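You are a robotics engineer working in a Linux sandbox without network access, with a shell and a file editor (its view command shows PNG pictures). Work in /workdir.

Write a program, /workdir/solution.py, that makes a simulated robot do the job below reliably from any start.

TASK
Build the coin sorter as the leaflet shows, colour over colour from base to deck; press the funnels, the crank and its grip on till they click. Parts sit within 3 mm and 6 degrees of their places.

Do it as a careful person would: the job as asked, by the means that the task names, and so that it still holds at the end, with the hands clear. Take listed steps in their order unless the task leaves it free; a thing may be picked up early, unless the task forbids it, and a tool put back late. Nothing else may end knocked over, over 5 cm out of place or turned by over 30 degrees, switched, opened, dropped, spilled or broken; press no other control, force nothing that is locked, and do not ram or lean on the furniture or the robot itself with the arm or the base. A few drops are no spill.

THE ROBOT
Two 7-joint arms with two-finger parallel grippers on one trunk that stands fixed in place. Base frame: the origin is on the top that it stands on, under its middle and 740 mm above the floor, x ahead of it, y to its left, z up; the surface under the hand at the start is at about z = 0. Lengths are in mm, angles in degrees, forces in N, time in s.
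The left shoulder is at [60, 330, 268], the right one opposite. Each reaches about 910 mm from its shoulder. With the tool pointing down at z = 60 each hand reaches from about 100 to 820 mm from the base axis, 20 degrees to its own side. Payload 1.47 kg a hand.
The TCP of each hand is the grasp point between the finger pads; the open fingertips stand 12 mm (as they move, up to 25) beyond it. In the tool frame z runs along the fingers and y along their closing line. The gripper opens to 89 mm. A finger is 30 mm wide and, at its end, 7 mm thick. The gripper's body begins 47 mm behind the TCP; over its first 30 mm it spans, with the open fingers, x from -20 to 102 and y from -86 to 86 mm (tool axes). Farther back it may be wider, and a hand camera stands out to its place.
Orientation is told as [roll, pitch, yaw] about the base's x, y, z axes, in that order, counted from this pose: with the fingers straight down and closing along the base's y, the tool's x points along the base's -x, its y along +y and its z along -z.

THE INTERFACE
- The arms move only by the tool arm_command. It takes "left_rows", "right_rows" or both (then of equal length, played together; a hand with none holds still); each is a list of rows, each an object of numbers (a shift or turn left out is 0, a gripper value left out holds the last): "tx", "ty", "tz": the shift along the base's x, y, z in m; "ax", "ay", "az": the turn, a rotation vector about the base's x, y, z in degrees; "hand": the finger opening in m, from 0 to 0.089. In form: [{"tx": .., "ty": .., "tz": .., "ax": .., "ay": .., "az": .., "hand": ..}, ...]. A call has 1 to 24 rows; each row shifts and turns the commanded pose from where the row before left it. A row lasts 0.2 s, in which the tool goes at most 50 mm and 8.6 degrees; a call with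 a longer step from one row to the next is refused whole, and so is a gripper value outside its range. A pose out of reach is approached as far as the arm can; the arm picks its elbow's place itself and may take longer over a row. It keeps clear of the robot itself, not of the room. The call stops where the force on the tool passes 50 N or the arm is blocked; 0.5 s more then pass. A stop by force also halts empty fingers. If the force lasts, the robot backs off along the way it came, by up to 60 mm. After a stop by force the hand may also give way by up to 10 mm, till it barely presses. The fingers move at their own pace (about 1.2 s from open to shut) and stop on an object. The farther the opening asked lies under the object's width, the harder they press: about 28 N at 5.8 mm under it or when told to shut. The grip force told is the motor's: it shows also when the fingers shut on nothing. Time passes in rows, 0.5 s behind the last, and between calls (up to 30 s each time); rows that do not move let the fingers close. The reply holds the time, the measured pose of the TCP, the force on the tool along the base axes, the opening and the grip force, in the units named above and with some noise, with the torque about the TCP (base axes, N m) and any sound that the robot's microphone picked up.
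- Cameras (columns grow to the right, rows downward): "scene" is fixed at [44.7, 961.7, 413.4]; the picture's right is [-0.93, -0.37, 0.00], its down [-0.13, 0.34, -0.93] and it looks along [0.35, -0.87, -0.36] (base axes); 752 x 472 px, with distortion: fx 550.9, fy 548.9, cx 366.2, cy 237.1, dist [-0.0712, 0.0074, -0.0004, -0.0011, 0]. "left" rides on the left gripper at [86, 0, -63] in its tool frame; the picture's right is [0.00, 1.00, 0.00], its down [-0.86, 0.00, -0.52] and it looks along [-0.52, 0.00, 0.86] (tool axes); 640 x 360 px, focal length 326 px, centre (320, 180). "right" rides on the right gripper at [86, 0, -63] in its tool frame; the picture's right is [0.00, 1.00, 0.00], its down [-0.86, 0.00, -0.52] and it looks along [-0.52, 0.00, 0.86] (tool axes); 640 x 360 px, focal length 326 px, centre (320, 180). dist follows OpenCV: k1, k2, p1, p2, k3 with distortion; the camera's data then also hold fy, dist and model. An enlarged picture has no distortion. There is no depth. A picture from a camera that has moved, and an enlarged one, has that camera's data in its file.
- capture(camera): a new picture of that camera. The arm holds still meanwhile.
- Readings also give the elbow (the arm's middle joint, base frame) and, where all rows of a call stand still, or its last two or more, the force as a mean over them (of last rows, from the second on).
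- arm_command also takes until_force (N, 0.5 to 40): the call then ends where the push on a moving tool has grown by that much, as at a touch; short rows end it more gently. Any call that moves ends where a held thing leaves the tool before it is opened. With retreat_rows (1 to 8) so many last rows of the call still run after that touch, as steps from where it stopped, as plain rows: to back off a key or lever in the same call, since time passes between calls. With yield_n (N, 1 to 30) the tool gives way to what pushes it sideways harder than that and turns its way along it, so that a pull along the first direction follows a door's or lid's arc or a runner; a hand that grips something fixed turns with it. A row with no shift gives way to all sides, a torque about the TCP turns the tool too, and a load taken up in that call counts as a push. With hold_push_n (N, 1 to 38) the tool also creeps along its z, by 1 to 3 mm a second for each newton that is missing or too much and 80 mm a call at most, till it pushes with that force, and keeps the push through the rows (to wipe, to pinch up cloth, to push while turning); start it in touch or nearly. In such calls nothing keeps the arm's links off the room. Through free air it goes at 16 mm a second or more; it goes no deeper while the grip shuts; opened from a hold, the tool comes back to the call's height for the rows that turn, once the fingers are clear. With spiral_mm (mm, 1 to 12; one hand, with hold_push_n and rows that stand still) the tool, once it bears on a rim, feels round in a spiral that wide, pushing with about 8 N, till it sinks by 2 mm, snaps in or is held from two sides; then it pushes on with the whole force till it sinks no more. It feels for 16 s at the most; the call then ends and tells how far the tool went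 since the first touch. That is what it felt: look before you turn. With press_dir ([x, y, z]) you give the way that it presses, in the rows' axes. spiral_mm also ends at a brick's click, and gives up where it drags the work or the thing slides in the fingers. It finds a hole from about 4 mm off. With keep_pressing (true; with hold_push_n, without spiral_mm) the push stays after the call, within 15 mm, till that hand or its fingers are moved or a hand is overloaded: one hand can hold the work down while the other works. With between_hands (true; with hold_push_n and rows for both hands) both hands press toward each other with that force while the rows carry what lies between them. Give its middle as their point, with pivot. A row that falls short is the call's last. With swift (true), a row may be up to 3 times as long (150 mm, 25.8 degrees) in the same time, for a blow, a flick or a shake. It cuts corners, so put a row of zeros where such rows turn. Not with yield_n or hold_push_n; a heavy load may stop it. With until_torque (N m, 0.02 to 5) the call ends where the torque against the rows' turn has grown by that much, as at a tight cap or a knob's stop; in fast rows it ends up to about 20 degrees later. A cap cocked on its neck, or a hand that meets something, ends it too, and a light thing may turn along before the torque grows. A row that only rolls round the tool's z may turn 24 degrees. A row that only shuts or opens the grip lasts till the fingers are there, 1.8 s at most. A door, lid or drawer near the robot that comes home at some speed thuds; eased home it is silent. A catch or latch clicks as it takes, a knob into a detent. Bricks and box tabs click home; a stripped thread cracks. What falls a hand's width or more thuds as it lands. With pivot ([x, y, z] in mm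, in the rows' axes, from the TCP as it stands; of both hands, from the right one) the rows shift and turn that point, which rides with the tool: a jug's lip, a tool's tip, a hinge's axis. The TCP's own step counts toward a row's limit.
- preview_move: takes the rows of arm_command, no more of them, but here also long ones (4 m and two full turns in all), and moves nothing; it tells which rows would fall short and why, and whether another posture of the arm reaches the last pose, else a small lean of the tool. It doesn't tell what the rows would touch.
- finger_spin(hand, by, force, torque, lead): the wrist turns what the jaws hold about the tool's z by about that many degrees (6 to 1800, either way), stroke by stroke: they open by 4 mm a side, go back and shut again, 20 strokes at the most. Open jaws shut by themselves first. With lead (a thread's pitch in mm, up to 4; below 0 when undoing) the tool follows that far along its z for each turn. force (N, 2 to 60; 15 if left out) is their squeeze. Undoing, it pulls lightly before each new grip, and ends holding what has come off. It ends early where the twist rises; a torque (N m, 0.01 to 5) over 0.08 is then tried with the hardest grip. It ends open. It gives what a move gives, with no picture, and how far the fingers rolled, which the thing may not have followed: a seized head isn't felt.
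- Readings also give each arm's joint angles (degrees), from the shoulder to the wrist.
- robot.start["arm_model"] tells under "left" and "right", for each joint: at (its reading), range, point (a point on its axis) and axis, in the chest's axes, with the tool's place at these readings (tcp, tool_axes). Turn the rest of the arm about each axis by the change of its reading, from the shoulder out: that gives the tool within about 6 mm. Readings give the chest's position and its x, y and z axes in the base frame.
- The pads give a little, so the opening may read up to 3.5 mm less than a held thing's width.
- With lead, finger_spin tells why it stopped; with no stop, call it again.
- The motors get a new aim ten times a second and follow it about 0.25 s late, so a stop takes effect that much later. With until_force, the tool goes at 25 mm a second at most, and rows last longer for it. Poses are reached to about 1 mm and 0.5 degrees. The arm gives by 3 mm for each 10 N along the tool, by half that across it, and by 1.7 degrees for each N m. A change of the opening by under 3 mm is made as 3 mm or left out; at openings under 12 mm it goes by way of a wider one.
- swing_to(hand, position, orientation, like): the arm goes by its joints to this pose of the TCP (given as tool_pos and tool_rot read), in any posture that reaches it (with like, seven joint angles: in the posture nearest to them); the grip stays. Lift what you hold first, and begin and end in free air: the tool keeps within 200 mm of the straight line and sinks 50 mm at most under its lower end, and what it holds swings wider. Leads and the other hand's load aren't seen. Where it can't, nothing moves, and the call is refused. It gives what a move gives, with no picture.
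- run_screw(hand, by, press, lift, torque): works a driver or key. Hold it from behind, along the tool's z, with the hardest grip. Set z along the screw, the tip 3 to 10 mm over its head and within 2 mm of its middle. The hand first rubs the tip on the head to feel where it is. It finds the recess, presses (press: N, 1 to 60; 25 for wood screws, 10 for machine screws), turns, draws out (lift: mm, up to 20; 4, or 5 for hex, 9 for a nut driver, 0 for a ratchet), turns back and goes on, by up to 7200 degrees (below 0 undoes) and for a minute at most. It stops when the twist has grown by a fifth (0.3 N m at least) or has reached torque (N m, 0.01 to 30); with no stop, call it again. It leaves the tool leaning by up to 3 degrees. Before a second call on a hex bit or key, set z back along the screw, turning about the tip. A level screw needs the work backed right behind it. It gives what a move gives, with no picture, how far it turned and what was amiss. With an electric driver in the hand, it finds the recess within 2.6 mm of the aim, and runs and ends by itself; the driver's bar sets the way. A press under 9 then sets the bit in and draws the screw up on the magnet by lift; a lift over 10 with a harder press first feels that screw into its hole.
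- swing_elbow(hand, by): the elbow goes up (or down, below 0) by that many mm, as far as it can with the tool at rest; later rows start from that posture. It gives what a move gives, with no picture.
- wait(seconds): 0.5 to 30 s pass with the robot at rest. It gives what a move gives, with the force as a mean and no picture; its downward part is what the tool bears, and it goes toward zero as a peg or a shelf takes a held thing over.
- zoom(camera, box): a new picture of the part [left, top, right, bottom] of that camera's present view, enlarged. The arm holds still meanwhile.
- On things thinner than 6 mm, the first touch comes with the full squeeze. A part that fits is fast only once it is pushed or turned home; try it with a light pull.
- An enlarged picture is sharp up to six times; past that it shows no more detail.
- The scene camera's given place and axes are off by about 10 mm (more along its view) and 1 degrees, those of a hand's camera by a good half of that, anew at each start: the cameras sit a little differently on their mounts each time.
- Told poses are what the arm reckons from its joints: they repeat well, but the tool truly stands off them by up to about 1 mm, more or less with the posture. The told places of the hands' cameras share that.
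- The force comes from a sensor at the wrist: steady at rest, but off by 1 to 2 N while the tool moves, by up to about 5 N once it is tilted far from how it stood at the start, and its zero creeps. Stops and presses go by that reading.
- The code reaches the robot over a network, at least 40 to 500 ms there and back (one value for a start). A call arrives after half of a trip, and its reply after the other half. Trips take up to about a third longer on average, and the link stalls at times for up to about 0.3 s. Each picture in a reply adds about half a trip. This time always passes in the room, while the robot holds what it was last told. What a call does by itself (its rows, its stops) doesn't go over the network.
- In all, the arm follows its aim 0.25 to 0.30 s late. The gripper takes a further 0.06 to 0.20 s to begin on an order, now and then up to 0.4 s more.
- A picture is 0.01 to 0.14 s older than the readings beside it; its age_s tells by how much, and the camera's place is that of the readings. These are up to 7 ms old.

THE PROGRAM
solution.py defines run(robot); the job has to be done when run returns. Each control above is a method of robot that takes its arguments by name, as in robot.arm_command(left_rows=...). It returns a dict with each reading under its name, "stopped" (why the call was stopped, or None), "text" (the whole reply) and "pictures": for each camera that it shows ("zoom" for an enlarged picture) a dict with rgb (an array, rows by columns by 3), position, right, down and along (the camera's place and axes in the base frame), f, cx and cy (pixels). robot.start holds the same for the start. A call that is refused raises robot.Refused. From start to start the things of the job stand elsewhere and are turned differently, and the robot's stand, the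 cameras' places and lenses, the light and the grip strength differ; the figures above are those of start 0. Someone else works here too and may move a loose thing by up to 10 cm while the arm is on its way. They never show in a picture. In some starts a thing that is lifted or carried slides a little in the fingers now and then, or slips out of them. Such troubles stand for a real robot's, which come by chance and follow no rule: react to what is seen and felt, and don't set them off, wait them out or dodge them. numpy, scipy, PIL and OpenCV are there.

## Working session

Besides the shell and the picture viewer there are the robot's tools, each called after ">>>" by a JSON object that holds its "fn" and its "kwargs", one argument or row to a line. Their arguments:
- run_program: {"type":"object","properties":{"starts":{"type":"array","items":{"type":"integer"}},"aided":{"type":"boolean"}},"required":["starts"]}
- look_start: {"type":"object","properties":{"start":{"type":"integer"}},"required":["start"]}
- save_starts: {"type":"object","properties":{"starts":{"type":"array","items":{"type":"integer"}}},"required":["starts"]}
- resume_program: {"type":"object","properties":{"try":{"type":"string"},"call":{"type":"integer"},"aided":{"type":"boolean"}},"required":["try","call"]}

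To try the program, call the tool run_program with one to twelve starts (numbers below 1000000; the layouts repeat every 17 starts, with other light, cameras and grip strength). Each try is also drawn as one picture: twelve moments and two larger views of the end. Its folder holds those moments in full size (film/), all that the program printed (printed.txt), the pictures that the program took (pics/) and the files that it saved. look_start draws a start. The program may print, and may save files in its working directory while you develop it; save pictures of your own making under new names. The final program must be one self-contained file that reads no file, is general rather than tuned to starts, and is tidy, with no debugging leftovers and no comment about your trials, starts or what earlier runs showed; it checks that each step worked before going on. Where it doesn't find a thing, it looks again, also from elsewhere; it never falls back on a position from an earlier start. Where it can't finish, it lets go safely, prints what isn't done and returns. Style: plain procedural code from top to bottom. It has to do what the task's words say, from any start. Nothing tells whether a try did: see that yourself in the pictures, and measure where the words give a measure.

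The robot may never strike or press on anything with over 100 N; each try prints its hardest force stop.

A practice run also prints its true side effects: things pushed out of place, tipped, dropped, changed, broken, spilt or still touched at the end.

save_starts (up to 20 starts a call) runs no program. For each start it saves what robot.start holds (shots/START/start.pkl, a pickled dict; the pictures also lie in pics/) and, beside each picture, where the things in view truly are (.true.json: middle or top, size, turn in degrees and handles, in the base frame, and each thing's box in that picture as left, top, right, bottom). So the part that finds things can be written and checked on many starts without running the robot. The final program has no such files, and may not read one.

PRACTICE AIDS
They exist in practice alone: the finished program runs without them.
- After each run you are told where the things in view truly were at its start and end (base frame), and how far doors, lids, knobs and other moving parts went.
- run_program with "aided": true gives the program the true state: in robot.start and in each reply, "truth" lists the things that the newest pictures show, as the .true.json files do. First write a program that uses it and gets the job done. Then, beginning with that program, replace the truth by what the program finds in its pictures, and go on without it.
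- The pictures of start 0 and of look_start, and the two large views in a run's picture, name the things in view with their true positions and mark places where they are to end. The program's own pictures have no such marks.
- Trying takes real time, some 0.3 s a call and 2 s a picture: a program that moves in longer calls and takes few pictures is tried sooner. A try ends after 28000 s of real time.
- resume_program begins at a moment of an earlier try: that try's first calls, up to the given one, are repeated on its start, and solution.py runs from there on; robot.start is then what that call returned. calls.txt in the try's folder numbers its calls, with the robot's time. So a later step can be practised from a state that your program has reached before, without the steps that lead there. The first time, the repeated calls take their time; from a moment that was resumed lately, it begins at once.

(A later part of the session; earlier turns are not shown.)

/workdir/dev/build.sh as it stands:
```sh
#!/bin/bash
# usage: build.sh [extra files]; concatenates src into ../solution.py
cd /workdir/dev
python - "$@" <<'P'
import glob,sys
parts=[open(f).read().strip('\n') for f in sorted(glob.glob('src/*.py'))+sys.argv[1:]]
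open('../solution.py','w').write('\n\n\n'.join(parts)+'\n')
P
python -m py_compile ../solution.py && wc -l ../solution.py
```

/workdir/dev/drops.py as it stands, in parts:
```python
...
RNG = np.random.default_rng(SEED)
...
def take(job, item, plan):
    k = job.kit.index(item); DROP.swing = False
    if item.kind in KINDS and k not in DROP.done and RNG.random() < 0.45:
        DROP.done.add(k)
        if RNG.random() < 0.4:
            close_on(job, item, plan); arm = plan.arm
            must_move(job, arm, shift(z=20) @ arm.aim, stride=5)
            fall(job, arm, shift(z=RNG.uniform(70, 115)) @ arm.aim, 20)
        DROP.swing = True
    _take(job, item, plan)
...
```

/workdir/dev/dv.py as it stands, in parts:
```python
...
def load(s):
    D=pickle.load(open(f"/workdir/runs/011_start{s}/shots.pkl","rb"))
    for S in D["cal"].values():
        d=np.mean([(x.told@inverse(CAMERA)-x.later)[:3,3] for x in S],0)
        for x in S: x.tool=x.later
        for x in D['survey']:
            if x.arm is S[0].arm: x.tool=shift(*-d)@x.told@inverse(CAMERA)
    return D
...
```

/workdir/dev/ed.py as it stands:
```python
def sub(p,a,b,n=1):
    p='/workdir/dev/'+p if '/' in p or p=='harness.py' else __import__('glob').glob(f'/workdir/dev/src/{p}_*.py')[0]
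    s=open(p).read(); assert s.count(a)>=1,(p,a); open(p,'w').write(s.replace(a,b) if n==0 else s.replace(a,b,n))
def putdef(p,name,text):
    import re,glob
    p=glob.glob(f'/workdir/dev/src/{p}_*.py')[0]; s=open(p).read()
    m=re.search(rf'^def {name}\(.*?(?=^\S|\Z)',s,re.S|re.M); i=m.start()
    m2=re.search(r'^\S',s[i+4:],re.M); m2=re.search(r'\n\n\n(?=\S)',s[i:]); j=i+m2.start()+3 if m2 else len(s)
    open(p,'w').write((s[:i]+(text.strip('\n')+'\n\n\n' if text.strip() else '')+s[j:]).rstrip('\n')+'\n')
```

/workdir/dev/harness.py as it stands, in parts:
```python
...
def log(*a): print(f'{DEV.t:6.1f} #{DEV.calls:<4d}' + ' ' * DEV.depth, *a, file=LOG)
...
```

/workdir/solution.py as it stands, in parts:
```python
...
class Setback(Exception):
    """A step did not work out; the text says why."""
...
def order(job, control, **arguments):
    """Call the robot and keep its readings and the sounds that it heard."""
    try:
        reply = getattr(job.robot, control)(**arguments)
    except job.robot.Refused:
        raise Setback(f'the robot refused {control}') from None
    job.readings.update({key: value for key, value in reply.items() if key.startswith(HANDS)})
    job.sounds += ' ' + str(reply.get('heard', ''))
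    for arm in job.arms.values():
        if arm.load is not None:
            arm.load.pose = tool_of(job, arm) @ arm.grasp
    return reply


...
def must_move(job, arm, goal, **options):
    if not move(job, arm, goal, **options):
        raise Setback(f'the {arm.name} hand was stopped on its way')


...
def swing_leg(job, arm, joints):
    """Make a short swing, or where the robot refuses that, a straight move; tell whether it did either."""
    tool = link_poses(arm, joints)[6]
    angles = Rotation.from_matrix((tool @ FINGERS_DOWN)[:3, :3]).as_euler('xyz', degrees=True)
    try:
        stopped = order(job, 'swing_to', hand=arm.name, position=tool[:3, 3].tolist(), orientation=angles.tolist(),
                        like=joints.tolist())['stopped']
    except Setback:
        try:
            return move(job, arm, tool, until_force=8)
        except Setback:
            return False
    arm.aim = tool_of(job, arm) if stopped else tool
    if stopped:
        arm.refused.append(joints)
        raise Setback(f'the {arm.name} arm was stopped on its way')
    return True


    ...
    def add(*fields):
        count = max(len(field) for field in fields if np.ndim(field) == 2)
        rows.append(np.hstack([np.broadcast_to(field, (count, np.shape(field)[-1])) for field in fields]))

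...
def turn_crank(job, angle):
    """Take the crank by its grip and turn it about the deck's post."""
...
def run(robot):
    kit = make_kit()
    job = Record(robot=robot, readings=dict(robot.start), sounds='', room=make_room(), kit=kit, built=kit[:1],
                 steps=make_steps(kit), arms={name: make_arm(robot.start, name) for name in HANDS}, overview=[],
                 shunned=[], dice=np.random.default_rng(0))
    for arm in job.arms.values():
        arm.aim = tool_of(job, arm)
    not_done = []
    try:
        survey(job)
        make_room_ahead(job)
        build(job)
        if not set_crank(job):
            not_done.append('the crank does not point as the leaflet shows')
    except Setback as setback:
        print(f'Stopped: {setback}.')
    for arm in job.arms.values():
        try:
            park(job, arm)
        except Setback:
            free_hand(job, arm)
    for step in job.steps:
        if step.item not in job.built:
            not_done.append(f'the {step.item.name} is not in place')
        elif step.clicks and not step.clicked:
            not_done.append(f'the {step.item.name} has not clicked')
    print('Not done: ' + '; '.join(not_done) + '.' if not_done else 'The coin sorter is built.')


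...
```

View /tmp/v.png

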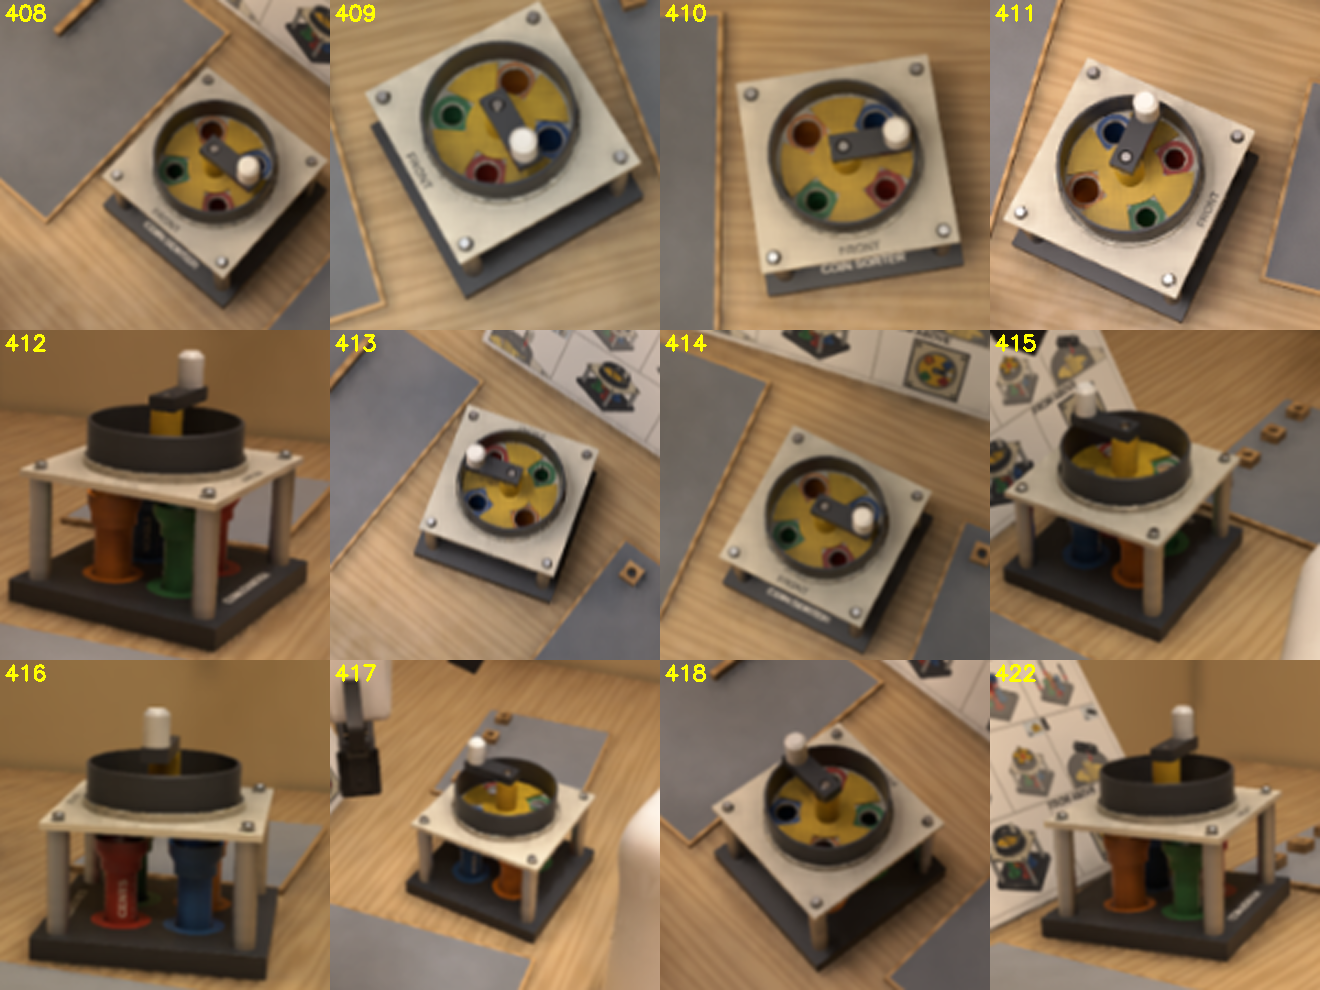

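```bash
cd /workdir/dev; grep -h "stopped" ../runs/033_start415/calls.txt | head -3; python - <<'E'
from ed import *
sub('b','''    job.sounds += ' ' + str(reply.get('heard', ''))
''','''    job.sounds += ' ' + str(reply.get('heard', ''))
    job.last_stop = reply['stopped'] or 'it fell short'
''')
sub('b','''raise Setback(f'the {arm.name} hand was stopped on its way')''','''raise Setback(f'the {arm.name} hand was stopped on its way ({job.last_stop})')''')
sub('b','''raise Setback(f'the {arm.name} arm was stopped on its way')''','''raise Setback(f'the {arm.name} arm was stopped on its way ({job.last_stop})')''')
sub('i','''                 shunned=[], dice''','''                 shunned=[], last_stop=None, dice''')
E
cat > rare.py <<'E'
# ---- dev only: leave some clicks undone and turn the crank off its place, to exercise press and turn_crank
SOFT = set()
_push = push_home
def push_home(job, arm, target, clicks, most):
    if clicks and most == 27 and arm.load.name not in SOFT and RNG.random() < 0.3:
        SOFT.add(arm.load.name); log('INJECTED SOFT PUSH', arm.load.name); most = 6
    return _push(job, arm, target, clicks, most)
_set = set_crank
def set_crank(job):
    ok = _set(job); angle = RNG.choice([-1, 1]) * RNG.uniform(8, 40); log('INJECTED TURN', ok, angle)
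    try: turn_crank(job, angle)
    except Setback as e: log('turn failed', e)
    return _set(job)
E
sed -i 's/RNG.random() < 0.45/RNG.random() < 0.3/' drops.py; ./build.sh harness.py drops.py rare.py; grep -n "def zoom\|'stopped'\]" ../solution.py | head; python - <<'E'
import pickle
s=pickle.load(open('/workdir/shots/0/start.pkl','rb')); print([k for k in s])
E
grep -n "'stopped'\|\"stopped\"" lib*.py probe*.py | head -5
```

```text
2431 ../solution.py
519:    job.last_stop = reply['stopped'] or 'it fell short'
564:    if not reply['stopped'] and 'short' not in reply['text']:
653:                        like=joints.tolist())['stopped']
['stopped', 'text', 'time_s', 'left_tool_pos', 'left_tool_rot', 'left_contact_force', 'left_ft_torque', 'left_grip_width', 'left_gripper_force', 'left_joint angles', 'left_elbow', 'right_tool_pos', 'right_tool_rot', 'right_contact_force', 'right_ft_torque', 'right_grip_width', 'right_gripper_force', 'right_joint angles', 'right_elbow', 'chest position', 'chest axes', 'pictures', 'arm_model']
lib0.py:25:        if r['stopped']: print('STOP',r['stopped']); break
lib1.py:25:        if r['stopped']: print('STOP',r['stopped']); break
lib1.py:95:        if r['stopped']: print('STOP',r['stopped'])
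lib2.py:25:        if r['stopped']: print('STOP',r['stopped']); break
lib2.py:95:        if r['stopped']: print('STOP',r['stopped'])
```

```bash
cd /workdir/dev; python - <<'E'
from ed import *
sub('b',"job.last_stop = reply['stopped'] or","job.last_stop = reply.get('stopped') or")
E
./build.sh harness.py drops.py rare.py; rm -rf /tmp/src_034; cp -r src /tmp/src_034
```

```text
2431 ../solution.py
```

>>> {"fn": "run_program", "kwargs": {
  "starts": [436,437,438,440,441,442,444,445,447,448,449,451]
}}

```text
start 436: the program ran to its end; ended at 1828 s after 1050 calls; force stops 0; side effects: none; picture: runs/034_start436/film.png
truly, at the start (base frame, mm): sorter base middle [372.0, 144.0, 11.0], turned -82.0 degrees; dime sorting tube middle [314.0, -126.0, 40.0], turned 90.0 degrees; cent sorting tube middle [464.0, -215.0, 32.0], turned 75.0 degrees; nickel sorting tube middle [335.0, -234.0, 40.0], turned -90.0 degrees; quarter sorting tube middle [485.0, -58.0, 15.0], turned -92.0 degrees; sorter pillar middle [407.0, -36.0, 64.0], turned -90.0 degrees; sorter pillar middle [407.0, -102.0, 64.0], turned -90.0 degrees; sorter pillar middle [407.0, -168.0, 64.0], turned -90.0 degrees; sorter pillar middle [407.0, -234.0, 64.0], turned -90.0 degrees; sorting deck middle [430.0, 485.0, 37.0], turned -90.0 degrees; hopper ring middle [227.0, 371.0, 26.0], turned 91.0 degrees; star wheel middle [260.0, 510.0, 36.0], turned -90.0 degrees; dime funnel middle [263.0, -102.0, 21.0], turned -90.0 degrees; cent funnel middle [154.0, -215.0, 13.0], turned 72.0 degrees; nickel funnel middle [310.0, -10.0, 21.0], turned -104.0 degrees; quarter funnel middle [244.0, -168.0, 21.0], turned -120.0 degrees
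truly, at the end (base frame, mm): sorter base middle [372.0, 144.0, 11.0], turned -82.0 degrees; dime sorting tube middle [338.0, 170.0, 41.0], turned 130.0 degrees; cent sorting tube middle [346.0, 110.0, 41.0], turned 113.0 degrees; nickel sorting tube middle [406.0, 118.0, 41.0], turned -60.0 degrees; quarter sorting tube middle [398.0, 178.0, 41.0], turned 153.0 degrees; sorter pillar middle [310.0, 62.0, 64.0], turned -82.0 degrees; sorter pillar middle [454.0, 82.0, 64.0], turned -62.0 degrees; sorter pillar middle [290.0, 206.0, 64.0], turned -61.0 degrees; sorter pillar middle [434.0, 226.0, 64.0], turned -153.0 degrees; sorting deck middle [372.0, 144.0, 124.0], turned -82.0 degrees; hopper ring middle [373.0, 144.0, 131.0], turned 179.0 degrees; star wheel middle [372.0, 144.0, 141.0], turned -172.0 degrees; dime funnel middle [338.0, 170.0, 78.0], turned 36.0 degrees; cent funnel middle [346.0, 110.0, 78.0], turned 21.0 degrees; nickel funnel middle [406.0, 118.0, 78.0], turned -125.0 degrees; quarter funnel middle [398.0, 178.0, 78.0], turned -33.0 degrees
Setback: the orange tube cannot be reached.
Setback: (test drop of the green funnel).
The coin sorter is built.

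start 437: the program ran to its end; ended at 2450 s after 1251 calls; force stops 0; side effects: none; picture: runs/034_start437/film.png
truly, at the start (base frame, mm): sorter base middle [356.0, 126.0, 11.0], turned -93.0 degrees; dime sorting tube middle [315.0, -138.0, 40.0], turned 153.0 degrees; cent sorting tube middle [462.0, -191.0, 32.0], turned 36.0 degrees; nickel sorting tube middle [492.0, -269.0, 32.0], turned 19.0 degrees; quarter sorting tube middle [330.0, -55.0, 40.0], turned -173.0 degrees; sorter pillar middle [407.0, -36.0, 64.0], turned -90.0 degrees; sorter pillar middle [407.0, -102.0, 64.0], turned -90.0 degrees; sorter pillar middle [407.0, -168.0, 64.0], turned -90.0 degrees; sorter pillar middle [407.0, -234.0, 64.0], turned -90.0 degrees; sorting deck middle [419.0, 489.0, 37.0], turned -86.0 degrees; hopper ring middle [242.0, 313.0, 26.0], turned -89.0 degrees; star wheel middle [203.0, 452.0, 36.0], turned -84.0 degrees; dime funnel middle [263.0, -102.0, 21.0], turned -90.0 degrees; nickel funnel middle [240.0, -40.0, 21.0], turned 172.0 degrees; quarter funnel middle [274.0, -203.0, 21.0], turned -80.0 degrees; sorter crank middle [427.0, 315.0, 19.0], turned -99.0 degrees
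truly, at the end (base frame, mm): sorter base middle [356.0, 126.0, 11.0], turned -93.0 degrees; dime sorting tube middle [328.0, 158.0, 41.0], turned -167.0 degrees; cent sorting tube middle [325.0, 98.0, 41.0], turned 65.0 degrees; nickel sorting tube middle [385.0, 94.0, 41.0], turned 68.0 degrees; quarter sorting tube middle [388.0, 154.0, 41.0], turned -132.0 degrees; sorter pillar middle [288.0, 202.0, 64.0], turned -83.0 degrees; sorter pillar middle [280.0, 57.0, 64.0], turned -75.0 degrees; sorter pillar middle [425.0, 49.0, 64.0], turned -62.0 degrees; sorter pillar middle [433.0, 194.0, 64.0], turned -56.0 degrees; sorting deck middle [357.0, 126.0, 124.0], turned -93.0 degrees; hopper ring middle [357.0, 126.0, 131.0], turned -50.0 degrees; star wheel middle [358.0, 126.0, 141.0], turned 177.0 degrees; dime funnel middle [328.0, 158.0, 78.0], turned -46.0 degrees; cent funnel middle [325.0, 98.0, 78.0], turned -102.0 degrees; nickel funnel middle [385.0, 94.0, 78.0], turned -176.0 degrees; quarter funnel middle [388.0, 154.0, 78.0], turned -94.0 degrees
Setback: (test drop of the grip).
Setback: (test drop of the deck).
The coin sorter is built.

start 438: the program ran to its end; ended at 1686 s after 933 calls; force stops 0; side effects: none; picture: runs/034_start438/film.png
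truly, at the start (base frame, mm): sorter base middle [290.0, 94.0, 11.0], turned -99.0 degrees; dime sorting tube middle [438.0, -233.0, 13.0], turned -92.0 degrees; cent sorting tube middle [222.0, -137.0, 40.0], turned 156.0 degrees; nickel sorting tube middle [310.0, -280.0, 40.0], turned -70.0 degrees; quarter sorting tube middle [413.0, -104.0, 32.0], turned 164.0 degrees; sorter pillar middle [357.0, -86.0, 64.0], turned -90.0 degrees; sorter pillar middle [357.0, -152.0, 64.0], turned -90.0 degrees; sorter pillar middle [357.0, -218.0, 64.0], turned -90.0 degrees; sorter pillar middle [357.0, -284.0, 64.0], turned -90.0 degrees; sorting deck middle [380.0, 435.0, 37.0], turned -90.0 degrees; hopper ring middle [218.0, 293.0, 26.0], turned -90.0 degrees; star wheel middle [190.0, 464.0, 36.0], turned 66.0 degrees; dime funnel middle [276.0, -196.0, 21.0], turned 111.0 degrees; nickel funnel middle [160.0, -86.0, 17.0], turned 110.0 degrees; quarter funnel middle [229.0, -280.0, 21.0], turned -20.0 degrees; sorter crank middle [372.0, 297.0, 19.0], turned 85.0 degrees
truly, at the end (base frame, mm): sorter base middle [291.0, 94.0, 11.0], turned -99.0 degrees; dime sorting tube middle [266.0, 128.0, 41.0], turned -30.0 degrees; cent sorting tube middle [256.0, 69.0, 41.0], turned -155.0 degrees; nickel sorting tube middle [316.0, 59.0, 41.0], turned -50.0 degrees; quarter sorting tube middle [325.0, 118.0, 41.0], turned -165.0 degrees; sorter pillar middle [351.0, 10.0, 64.0], turned -173.0 degrees; sorter pillar middle [230.0, 177.0, 64.0], turned -81.0 degrees; sorter pillar middle [374.0, 154.0, 64.0], turned -32.0 degrees; sorter pillar middle [207.0, 33.0, 64.0], turned -26.0 degrees; sorting deck middle [291.0, 93.0, 124.0], turned -99.0 degrees; hopper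 ring middle [292.0, 93.0, 131.0], turned -26.0 degrees; star wheel middle [291.0, 93.0, 141.0], turned 81.0 degrees; dime funnel middle [266.0, 128.0, 78.0], turned 169.0 degrees; cent funnel middle [256.0, 69.0, 78.0], turned -11.0 degrees; nickel funnel middle [316.0, 59.0, 78.0], turned 117.0 degrees; quarter funnel middle [325.0, 118.0, 78.0], turned -108.0 degrees
Setback: (test drop of the orange funnel).
The coin sorter is built.

start 440: the program ran to its end; ended at 1516 s after 710 calls; force stops 0; side effects: none; picture: runs/034_start440/film.png
truly, at the start (base frame, mm): sorter base middle [351.0, 134.0, 11.0], turned -180.0 degrees; dime sorting tube middle [365.0, -209.0, 40.0], turned -23.0 degrees; cent sorting tube middle [460.0, -5.0, 32.0], turned 79.0 degrees; nickel sorting tube middle [206.0, -104.0, 32.0], turned -178.0 degrees; quarter sorting tube middle [464.0, -158.0, 32.0], turned 20.0 degrees; sorter pillar middle [407.0, -36.0, 64.0], turned -90.0 degrees; sorter pillar middle [407.0, -102.0, 64.0], turned -90.0 degrees; sorter pillar middle [407.0, -168.0, 64.0], turned -90.0 degrees; sorter pillar middle [407.0, -234.0, 64.0], turned -90.0 degrees; sorting deck middle [430.0, 485.0, 37.0], turned -90.0 degrees; hopper ring middle [268.0, 343.0, 26.0], turned -90.0 degrees; dime funnel middle [333.0, -19.0, 21.0], turned -149.0 degrees; cent funnel middle [145.0, -134.0, 13.0], turned 66.0 degrees; nickel funnel middle [462.0, -78.0, 17.0], turned 131.0 degrees; quarter funnel middle [217.0, -251.0, 19.0], turned -156.0 degrees; sorter crank middle [410.0, 301.0, 19.0], turned 26.0 degrees
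truly, at the end (base frame, mm): sorter base middle [351.0, 134.0, 11.0], turned -180.0 degrees; dime sorting tube middle [381.0, 164.0, 41.0], turned 26.0 degrees; cent sorting tube middle [322.0, 164.0, 41.0], turned 108.0 degrees; nickel sorting tube middle [322.0, 103.0, 41.0], turned -146.0 degrees; quarter sorting tube middle [381.0, 104.0, 41.0], turned 75.0 degrees; sorter pillar middle [368.0, 135.0, 30.0], turned -83.0 degrees; sorter pillar middle [279.0, 60.0, 64.0], turned -85.0 degrees; sorter pillar middle [424.0, 207.0, 64.0], turned -55.0 degrees; sorter pillar middle [424.0, 61.0, 64.0], turned -56.0 degrees; sorting deck middle [430.0, 485.0, 37.0], turned -90.0 degrees; hopper ring middle [268.0, 343.0, 26.0], turned -90.0 degrees; star wheel middle [218.0, 536.0, 36.0], turned -179.0 degrees; dime funnel middle [381.0, 164.0, 78.0], turned -133.0 degrees; cent funnel middle [322.0, 164.0, 78.0], turned 86.0 degrees; nickel funnel middle [322.0, 103.0, 78.0], turned -164.0 degrees; quarter funnel middle [381.0, 104.0, 78.0], turned 113.0 degrees
Setback: (test drop of the pillar).
Setback: the pillar cannot be reached.
Setback: the pillar cannot be reached.
Setback: the pillar cannot be reached.
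Setback: the pillar cannot be reached.
Setback: the pillar cannot be reached.
Setback: the pillar cannot be reached.
Setback: the pillar cannot be reached.
Stopped: the pillar could not be put in.
Not done: the pillar is not in place; the deck is not in place; the hopper ring is not in place; the star wheel is not in place; the crank is not in place; the grip is not in place.

start 441: the program ran to its end; ended at 1811 s after 1073 calls; force stops 0; side effects: none; picture: runs/034_start441/film.png
truly, at the start (base frame, mm): sorter base middle [416.0, 115.0, 11.0], turned -94.0 degrees; dime sorting tube middle [361.0, -175.0, 40.0], turned -91.0 degrees; cent sorting tube middle [353.0, -53.0, 40.0], turned -74.0 degrees; nickel sorting tube middle [335.0, -234.0, 40.0], turned -90.0 degrees; quarter sorting tube middle [323.0, -116.0, 40.0], turned 106.0 degrees; sorter pillar middle [407.0, -36.0, 64.0], turned -90.0 degrees; sorter pillar middle [407.0, -102.0, 64.0], turned -90.0 degrees; sorter pillar middle [407.0, -168.0, 64.0], turned -90.0 degrees; sorter pillar middle [407.0, -234.0, 64.0], turned -90.0 degrees; sorting deck middle [425.0, 485.0, 37.0], turned -90.0 degrees; hopper ring middle [264.0, 342.0, 26.0], turned -90.0 degrees; star wheel middle [255.0, 508.0, 36.0], turned -90.0 degrees; dime funnel middle [263.0, -102.0, 21.0], turned -90.0 degrees; cent funnel middle [249.0, -195.0, 21.0], turned -110.0 degrees; nickel funnel middle [261.0, -7.0, 21.0], turned 157.0 degrees; quarter funnel middle [133.0, -140.0, 13.0], turned 132.0 degrees
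truly, at the end (base frame, mm): sorter base middle [416.0, 115.0, 11.0], turned -94.0 degrees; dime sorting tube middle [388.0, 147.0, 41.0], turned 145.0 degrees; quarter sorting tube middle [449.0, 143.0, 41.0], turned 178.0 degrees; sorter pillar middle [338.0, 48.0, 64.0], turned -85.0 degrees; sorter pillar middle [349.0, 194.0, 64.0], turned -45.0 degrees; sorter pillar middle [483.0, 36.0, 64.0], turned -64.0 degrees; sorter pillar middle [495.0, 182.0, 64.0], turned -121.0 degrees; sorting deck middle [416.0, 115.0, 124.0], turned -94.0 degrees; hopper ring middle [415.0, 115.0, 131.0], turned 0.0 degrees; star wheel middle [416.0, 115.0, 141.0], turned 176.0 degrees; dime funnel middle [388.0, 147.0, 78.0], turned -46.0 degrees; cent funnel middle [384.0, 88.0, 78.0], turned -65.0 degrees; nickel funnel middle [444.0, 83.0, 78.0], turned 142.0 degrees; quarter funnel middle [449.0, 143.0, 78.0], turned -167.0 degrees; sorter crank middle [414.0, 93.0, 168.0], turned -94.0 degrees; crank grip middle [413.0, 71.0, 184.0], turned 74.0 degrees
Setback: (test drop of the green tube).
Setback: (test drop of the orange tube).
Setback: (test drop of the orange funnel).
The coin sorter is built.

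start 442: the program ran to its end; ended at 1712 s after 1054 calls; force stops 0; side effects: none; picture: runs/034_start442/film.png
truly, at the start (base frame, mm): sorter base middle [345.0, 90.0, 11.0], turned -90.0 degrees; dime sorting tube middle [360.0, -58.0, 40.0], turned 50.0 degrees; cent sorting tube middle [464.0, -150.0, 32.0], turned 115.0 degrees; nickel sorting tube middle [335.0, -284.0, 40.0], turned -90.0 degrees; quarter sorting tube middle [364.0, -124.0, 40.0], turned 73.0 degrees; sorter pillar middle [407.0, -86.0, 64.0], turned -90.0 degrees; sorter pillar middle [407.0, -152.0, 64.0], turned -90.0 degrees; sorter pillar middle [407.0, -218.0, 64.0], turned -90.0 degrees; sorter pillar middle [407.0, -284.0, 64.0], turned -90.0 degrees; sorting deck middle [430.0, 435.0, 37.0], turned -90.0 degrees; hopper ring middle [268.0, 293.0, 26.0], turned -90.0 degrees; star wheel middle [222.0, 480.0, 36.0], turned -18.0 degrees; dime funnel middle [257.0, -138.0, 21.0], turned -147.0 degrees; cent funnel middle [273.0, -282.0, 21.0], turned -18.0 degrees; nickel funnel middle [251.0, -64.0, 21.0], turned -166.0 degrees; quarter funnel middle [166.0, -239.0, 13.0], turned -166.0 degrees
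truly, at the end (base frame, mm): sorter base middle [345.0, 90.0, 11.0], turned -90.0 degrees; dime sorting tube middle [315.0, 120.0, 41.0], turned 66.0 degrees; cent sorting tube middle [315.0, 60.0, 41.0], turned 135.0 degrees; nickel sorting tube middle [375.0, 61.0, 41.0], turned -46.0 degrees; quarter sorting tube middle [375.0, 120.0, 41.0], turned 111.0 degrees; sorter pillar middle [418.0, 163.0, 64.0], turned 4.0 degrees; sorter pillar middle [418.0, 17.0, 64.0], turned -64.0 degrees; sorter pillar middle [272.0, 163.0, 64.0], turned -27.0 degrees; sorter pillar middle [272.0, 17.0, 64.0], turned -41.0 degrees; sorting deck middle [345.0, 90.0, 124.0], turned -90.0 degrees; hopper ring middle [346.0, 90.0, 131.0], turned -20.0 degrees; star wheel middle [345.0, 89.0, 141.0], turned -179.0 degrees; dime funnel middle [315.0, 120.0, 78.0], turned -100.0 degrees; cent funnel middle [315.0, 60.0, 78.0], turned 77.0 degrees; nickel funnel middle [375.0, 61.0, 78.0], turned -148.0 degrees; quarter funnel middle [375.0, 120.0, 78.0], turned 87.0 degrees
Setback: (test drop of the red funnel).
Setback: (test drop of the pillar).
Setback: (test drop of the pillar).
Setback: (test drop of the pillar).
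The coin sorter is built.

start 444: the program ran to its end; ended at 2147 s after 1219 calls; force stops 0; side effects: none; picture: runs/034_start444/film.png
truly, at the start (base frame, mm): sorter base middle [343.0, 145.0, 11.0], turned -82.0 degrees; dime sorting tube middle [360.0, -184.0, 40.0], turned 79.0 degrees; cent sorting tube middle [464.0, -60.0, 32.0], turned 69.0 degrees; nickel sorting tube middle [335.0, -234.0, 40.0], turned -90.0 degrees; quarter sorting tube middle [355.0, -60.0, 40.0], turned -23.0 degrees; sorter pillar middle [407.0, -36.0, 64.0], turned -90.0 degrees; sorter pillar middle [407.0, -102.0, 64.0], turned -90.0 degrees; sorter pillar middle [407.0, -168.0, 64.0], turned -90.0 degrees; sorter pillar middle [407.0, -234.0, 64.0], turned -90.0 degrees; sorting deck middle [430.0, 485.0, 37.0], turned -90.0 degrees; hopper ring middle [251.0, 362.0, 26.0], turned -8.0 degrees; star wheel middle [260.0, 510.0, 36.0], turned -90.0 degrees; dime funnel middle [464.0, -232.0, 13.0], turned 17.0 degrees; cent funnel middle [270.0, -171.0, 21.0], turned -148.0 degrees; nickel funnel middle [287.0, -8.0, 21.0], turned 60.0 degrees; quarter funnel middle [141.0, -192.0, 13.0], turned 37.0 degrees
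truly, at the end (base frame, mm): sorter base middle [343.0, 145.0, 11.0], turned -82.0 degrees; dime sorting tube middle [310.0, 171.0, 41.0], turned 125.0 degrees; nickel sorting tube middle [378.0, 119.0, 41.0], turned -39.0 degrees; quarter sorting tube middle [369.0, 178.0, 41.0], turned -68.0 degrees; sorter pillar middle [281.0, 63.0, 64.0], turned -87.0 degrees; sorter pillar middle [262.0, 207.0, 64.0], turned -112.0 degrees; sorter pillar middle [426.0, 83.0, 64.0], turned -79.0 degrees; sorter pillar middle [406.0, 227.0, 64.0], turned -46.0 degrees; sorting deck middle [344.0, 145.0, 124.0], turned -82.0 degrees; hopper ring middle [345.0, 145.0, 131.0], turned 25.0 degrees; star wheel middle [344.0, 145.0, 141.0], turned -171.0 degrees; dime funnel middle [310.0, 171.0, 78.0], turned 9.0 degrees; cent funnel middle [317.0, 111.0, 78.0], turned -107.0 degrees; nickel funnel middle [378.0, 119.0, 78.0], turned -7.0 degrees; quarter funnel middle [369.0, 178.0, 78.0], turned 159.0 degrees; sorter crank middle [347.0, 123.0, 168.0], turned -82.0 degrees
Setback: (test drop of the red tube).
Setback: (test drop of the green funnel).
Setback: (test drop of the blue funnel).
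Setback: (test drop of the orange funnel).
The coin sorter is built.

start 445: the program ran to its end; ended at 1723 s after 1051 calls; force stops 0; side effects: none; picture: runs/034_start445/film.png
truly, at the start (base frame, mm): sorter base middle [222.0, 86.0, 11.0], turned -11.0 degrees; dime sorting tube middle [301.0, -253.0, 40.0], turned 25.0 degrees; cent sorting tube middle [297.0, -74.0, 40.0], turned -179.0 degrees; nickel sorting tube middle [413.0, -263.0, 32.0], turned -170.0 degrees; quarter sorting tube middle [285.0, -152.0, 40.0], turned -90.0 degrees; sorter pillar middle [357.0, -86.0, 64.0], turned -90.0 degrees; sorter pillar middle [357.0, -152.0, 64.0], turned -90.0 degrees; sorter pillar middle [357.0, -218.0, 64.0], turned -90.0 degrees; sorter pillar middle [357.0, -284.0, 64.0], turned -90.0 degrees; sorting deck middle [380.0, 435.0, 37.0], turned -90.0 degrees; hopper ring middle [218.0, 293.0, 26.0], turned -90.0 degrees; star wheel middle [210.0, 460.0, 36.0], turned -90.0 degrees; dime funnel middle [213.0, -152.0, 21.0], turned -90.0 degrees; cent funnel middle [236.0, -276.0, 21.0], turned -78.0 degrees; nickel funnel middle [184.0, -86.0, 21.0], turned 18.0 degrees; quarter funnel middle [15.0, -196.0, 13.0], turned 107.0 degrees
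truly, at the end (base frame, mm): sorter base middle [222.0, 86.0, 11.0], turned -11.0 degrees; dime sorting tube middle [187.0, 63.0, 41.0], turned 88.0 degrees; cent sorting tube middle [246.0, 52.0, 41.0], turned -162.0 degrees; nickel sorting tube middle [257.0, 111.0, 41.0], turned -114.0 degrees; quarter sorting tube middle [198.0, 122.0, 41.0], turned -44.0 degrees; sorter pillar middle [307.0, 145.0, 64.0], turned -58.0 degrees; sorter pillar middle [137.0, 28.0, 64.0], turned -66.0 degrees; sorter pillar middle [281.0, 1.0, 64.0], turned -51.0 degrees; sorter pillar middle [164.0, 171.0, 64.0], turned -126.0 degrees; sorting deck middle [223.0, 86.0, 124.0], turned -10.0 degrees; hopper ring middle [224.0, 85.0, 131.0], turned -43.0 degrees; star wheel middle [224.0, 86.0, 141.0], turned 169.0 degrees; dime funnel middle [187.0, 63.0, 78.0], turned -94.0 degrees; cent funnel middle [246.0, 52.0, 78.0], turned 50.0 degrees; nickel funnel middle [257.0, 111.0, 78.0], turned -171.0 degrees; quarter funnel middle [198.0, 122.0, 78.0], turned 33.0 degrees
Setback: (test drop of the pillar).
Setback: (test drop of the pillar).
Setback: the crank does not lie as it did.
The coin sorter is built.

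start 447: the program ran to its end; ended at 1498 s after 927 calls; force stops 0; side effects: none; picture: runs/034_start447/film.png
truly, at the start (base frame, mm): sorter base middle [381.0, 35.0, 11.0], turned 106.0 degrees; dime sorting tube middle [495.0, -104.0, 13.0], turned 93.0 degrees; cent sorting tube middle [461.0, -214.0, 32.0], turned 146.0 degrees; nickel sorting tube middle [350.0, -265.0, 40.0], turned 110.0 degrees; quarter sorting tube middle [337.0, -204.0, 40.0], turned -91.0 degrees; sorter pillar middle [410.0, -139.0, 64.0], turned -91.0 degrees; sorter pillar middle [409.0, -205.0, 64.0], turned -91.0 degrees; sorter pillar middle [407.0, -271.0, 64.0], turned -91.0 degrees; sorter pillar middle [406.0, -337.0, 64.0], turned -91.0 degrees; sorting deck middle [424.0, 384.0, 37.0], turned -91.0 degrees; hopper ring middle [260.0, 243.0, 26.0], turned -91.0 degrees; star wheel middle [218.0, 438.0, 36.0], turned -30.0 degrees; dime funnel middle [346.0, -133.0, 21.0], turned 72.0 degrees; cent funnel middle [234.0, -350.0, 21.0], turned -147.0 degrees; nickel funnel middle [236.0, -138.0, 21.0], turned 92.0 degrees; quarter funnel middle [251.0, -228.0, 21.0], turned -56.0 degrees
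truly, at the end (base frame, mm): sorter base middle [381.0, 35.0, 11.0], turned 106.0 degrees; dime sorting tube middle [418.0, 15.0, 41.0], turned -104.0 degrees; nickel sorting tube middle [344.0, 56.0, 41.0], turned 153.0 degrees; quarter sorting tube middle [361.0, -2.0, 41.0], turned -95.0 degrees; sorter pillar middle [431.0, 125.0, 64.0], turned -59.0 degrees; sorter pillar middle [331.0, -55.0, 64.0], turned -69.0 degrees; sorter pillar middle [291.0, 85.0, 64.0], turned 0.0 degrees; sorter pillar middle [472.0, -15.0, 64.0], turned -56.0 degrees; sorting deck middle [382.0, 34.0, 124.0], turned 106.0 degrees; hopper ring middle [381.0, 34.0, 131.0], turned 88.0 degrees; star wheel middle [382.0, 34.0, 141.0], turned -74.0 degrees; dime funnel middle [418.0, 15.0, 78.0], turned 91.0 degrees; cent funnel middle [402.0, 72.0, 78.0], turned 172.0 degrees; nickel funnel middle [344.0, 56.0, 78.0], turned 127.0 degrees; quarter funnel middle [361.0, -2.0, 78.0], turned 44.0 degrees; sorter crank middle [376.0, 55.0, 168.0], turned 107.0 degrees
Setback: the left hand was stopped on its way (stopped in row 5 (left hand): the held thing left the tool; the commanded pose is now the measured one).
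Setback: the green tube cannot be reached.
Setback: the left arm has no clear way.
Setback: the left arm has no clear way.
Setback: the left arm has no clear way.
Setback: the left arm has no clear way.
Setback: the left arm has no clear way.
Setback: the left arm has no clear way.
Setback: the left arm has no clear way.
Setback: the left arm has no clear way.
Stopped: the grip could not be put in.
Not done: the grip is not in place.

start 448: the program ran to its end; ended at 1763 s after 1181 calls; force stops 0; side effects: none; picture: runs/034_start448/film.png
truly, at the start (base frame, mm): sorter base middle [344.0, 133.0, 11.0], turned -95.0 degrees; dime sorting tube middle [338.0, -221.0, 40.0], turned -143.0 degrees; cent sorting tube middle [357.0, -153.0, 40.0], turned -1.0 degrees; nickel sorting tube middle [491.0, -60.0, 14.0], turned -88.0 degrees; quarter sorting tube middle [207.0, -79.0, 32.0], turned 157.0 degrees; sorter pillar middle [407.0, -36.0, 64.0], turned -90.0 degrees; sorter pillar middle [407.0, -102.0, 64.0], turned -90.0 degrees; sorter pillar middle [407.0, -168.0, 64.0], turned -90.0 degrees; sorter pillar middle [407.0, -234.0, 64.0], turned -90.0 degrees; sorting deck middle [431.0, 498.0, 37.0], turned -91.0 degrees; hopper ring middle [266.0, 376.0, 26.0], turned -2.0 degrees; star wheel middle [242.0, 533.0, 36.0], turned 49.0 degrees; dime funnel middle [258.0, -14.0, 21.0], turned 95.0 degrees; cent funnel middle [160.0, -192.0, 13.0], turned -62.0 degrees; nickel funnel middle [461.0, -235.0, 17.0], turned 14.0 degrees; quarter funnel middle [263.0, -168.0, 21.0], turned -90.0 degrees
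truly, at the end (base frame, mm): sorter base middle [344.0, 133.0, 11.0], turned -95.0 degrees; dime sorting tube middle [317.0, 165.0, 41.0], turned -96.0 degrees; cent sorting tube middle [312.0, 106.0, 41.0], turned 40.0 degrees; nickel sorting tube middle [371.0, 101.0, 41.0], turned 36.0 degrees; quarter sorting tube middle [377.0, 161.0, 41.0], turned -164.0 degrees; sorter pillar middle [278.0, 212.0, 64.0], turned -50.0 degrees; sorter pillar middle [265.0, 67.0, 64.0], turned -61.0 degrees; sorter pillar middle [411.0, 54.0, 64.0], turned -62.0 degrees; sorter pillar middle [424.0, 199.0, 64.0], turned -50.0 degrees; sorting deck middle [345.0, 134.0, 124.0], turned -95.0 degrees; hopper ring middle [346.0, 134.0, 131.0], turned 92.0 degrees; star wheel middle [345.0, 134.0, 141.0], turned -5.0 degrees; dime funnel middle [317.0, 165.0, 78.0], turned 59.0 degrees; cent funnel middle [312.0, 106.0, 78.0], turned -112.0 degrees; nickel funnel middle [371.0, 101.0, 78.0], turned 10.0 degrees; quarter funnel middle [377.0, 161.0, 78.0], turned -24.0 degrees
Setback: the blue tube does not lie as it did.
Setback: (test drop of the green funnel).
Setback: the right hand was stopped on its way (stopped in row 6 (right hand): the held thing left the tool; the commanded pose is now the measured one).
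The coin sorter is built.

start 449: the program ran to its end; ended at 7309 s after 3290 calls; force stops 0; side effects: none; picture: runs/034_start449/film.png
truly, at the start (base frame, mm): sorter base middle [423.0, 30.0, 11.0], turned 4.0 degrees; dime sorting tube middle [483.0, -303.0, 13.0], turned 86.0 degrees; cent sorting tube middle [502.0, -203.0, 13.0], turned 87.0 degrees; nickel sorting tube middle [335.0, -334.0, 40.0], turned -90.0 degrees; quarter sorting tube middle [334.0, -170.0, 40.0], turned -67.0 degrees; sorter pillar middle [407.0, -136.0, 64.0], turned -90.0 degrees; sorter pillar middle [407.0, -202.0, 64.0], turned -90.0 degrees; sorter pillar middle [407.0, -268.0, 64.0], turned -90.0 degrees; sorter pillar middle [407.0, -334.0, 64.0], turned -90.0 degrees; sorting deck middle [430.0, 385.0, 37.0], turned -90.0 degrees; hopper ring middle [268.0, 243.0, 26.0], turned -90.0 degrees; star wheel middle [260.0, 410.0, 36.0], turned -90.0 degrees; dime funnel middle [319.0, -263.0, 21.0], turned -4.0 degrees; cent funnel middle [282.0, -337.0, 21.0], turned 3.0 degrees; nickel funnel middle [275.0, -110.0, 21.0], turned -3.0 degrees; sorter crank middle [407.0, 225.0, 19.0], turned 0.0 degrees
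truly, at the end (base frame, mm): sorter base middle [423.0, 30.0, 11.0], turned 4.0 degrees; cent sorting tube middle [455.0, 2.0, 41.0], turned -178.0 degrees; nickel sorting tube middle [451.0, 62.0, 41.0], turned -44.0 degrees; quarter sorting tube middle [391.0, 58.0, 41.0], turned -35.0 degrees; sorter pillar middle [356.0, -49.0, 64.0], turned -95.0 degrees; sorter pillar middle [501.0, -38.0, 64.0], turned -66.0 degrees; sorter pillar middle [490.0, 107.0, 64.0], turned -8.0 degrees; sorter pillar middle [345.0, 97.0, 64.0], turned -41.0 degrees; sorting deck middle [423.0, 29.0, 124.0], turned 4.0 degrees; hopper ring middle [423.0, 29.0, 131.0], turned 17.0 degrees; star wheel middle [424.0, 29.0, 141.0], turned 95.0 degrees; nickel funnel middle [451.0, 62.0, 78.0], turned -8.0 degrees; quarter funnel middle [391.0, 58.0, 78.0], turned 22.0 degrees; sorter crank middle [446.0, 31.0, 168.0], turned 5.0 degrees; crank grip middle [753.0, -575.0, 10.0], turned 120.0 degrees; tube parts board middle [335.0, -235.0, 10.0], turned -90.0 degrees
Setback: the green tube cannot be reached.
Setback: the red tube cannot be reached.
Setback: the right hand was stopped on its way (stopped in row 5 (right hand): the held thing left the tool; the commanded pose is now the measured one).
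Setback: (test drop of the deck).
Setback: (test drop of the hopper ring).
Setback: the left arm was stopped on its way (stopped (left hand): the held thing left the tool; the commanded pose is now the measured one).
Setback: the grip is not to be found.
Setback: the grip is not to be found.
Setback: the grip is not to be found.
Setback: the grip is not to be found.
Setback: the grip is not to be found.
Setback: the grip is not to be found.
Setback: the grip is not to be found.
Stopped: the grip could not be put in.
Not done: the grip is not in place.

start 451: the program ran to its end; ended at 2426 s after 1542 calls; force stops 0; side effects: none; picture: runs/034_start451/film.png
truly, at the start (base frame, mm): sorter base middle [282.0, 140.0, 11.0], turned -9.0 degrees; dime sorting tube middle [485.0, -198.0, 12.0], turned -89.0 degrees; cent sorting tube middle [462.0, -73.0, 32.0], turned 119.0 degrees; nickel sorting tube middle [302.0, -222.0, 40.0], turned 177.0 degrees; quarter sorting tube middle [347.0, -120.0, 40.0], turned 72.0 degrees; sorter pillar middle [407.0, -36.0, 64.0], turned -90.0 degrees; sorter pillar middle [407.0, -102.0, 64.0], turned -90.0 degrees; sorter pillar middle [407.0, -168.0, 64.0], turned -90.0 degrees; sorter pillar middle [407.0, -234.0, 64.0], turned -90.0 degrees; sorting deck middle [430.0, 485.0, 37.0], turned -90.0 degrees; hopper ring middle [268.0, 343.0, 26.0], turned -90.0 degrees; star wheel middle [236.0, 538.0, 36.0], turned -156.0 degrees; dime funnel middle [330.0, -34.0, 21.0], turned 37.0 degrees; cent funnel middle [142.0, -187.0, 13.0], turned -30.0 degrees; nickel funnel middle [205.0, -89.0, 13.0], turned 42.0 degrees; quarter funnel middle [263.0, -168.0, 21.0], turned -90.0 degrees
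truly, at the end (base frame, mm): sorter base middle [282.0, 140.0, 11.0], turned -9.0 degrees; dime sorting tube middle [248.0, 116.0, 41.0], turned -77.0 degrees; cent sorting tube middle [307.0, 106.0, 41.0], turned 125.0 degrees; nickel sorting tube middle [317.0, 165.0, 41.0], turned -122.0 degrees; quarter sorting tube middle [257.0, 175.0, 41.0], turned 117.0 degrees; sorter pillar middle [342.0, 52.0, 65.0], turned -65.0 degrees; sorter pillar middle [198.0, 77.0, 65.0], turned -51.0 degrees; sorter pillar middle [222.0, 224.0, 64.0], turned -17.0 degrees; sorting deck middle [281.0, 131.0, 130.0], turned -10.0 degrees; hopper ring middle [281.0, 130.0, 137.0], turned -65.0 degrees; star wheel middle [281.0, 129.0, 146.0], turned 75.0 degrees; dime funnel middle [248.0, 116.0, 78.0], turned 61.0 degrees; cent funnel middle [307.0, 106.0, 78.0], turned 35.0 degrees; nickel funnel middle [317.0, 165.0, 78.0], turned -142.0 degrees; quarter funnel middle [257.0, 175.0, 78.0], turned 12.0 degrees; sorter crank middle [302.0, 122.0, 174.0], turned -14.0 degrees
Setback: the green tube cannot be reached.
Setback: (test drop of the orange funnel).
Setback: the right arm has no clear way.
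Setback: (test drop of the pillar).
Setback: (test drop of the pillar).
Setback: the grip cannot be made out in the fingers.
Setback: the crank is not to be found.
Setback: the crank is not to be found.
Setback: the crank is not to be found.
Setback: the crank is not to be found.
Setback: the crank is not to be found.
Setback: the crank is not to be found.
Setback: the crank is not to be found.
Stopped: the grip could not be put in.
Not done: the grip is not in place.
```

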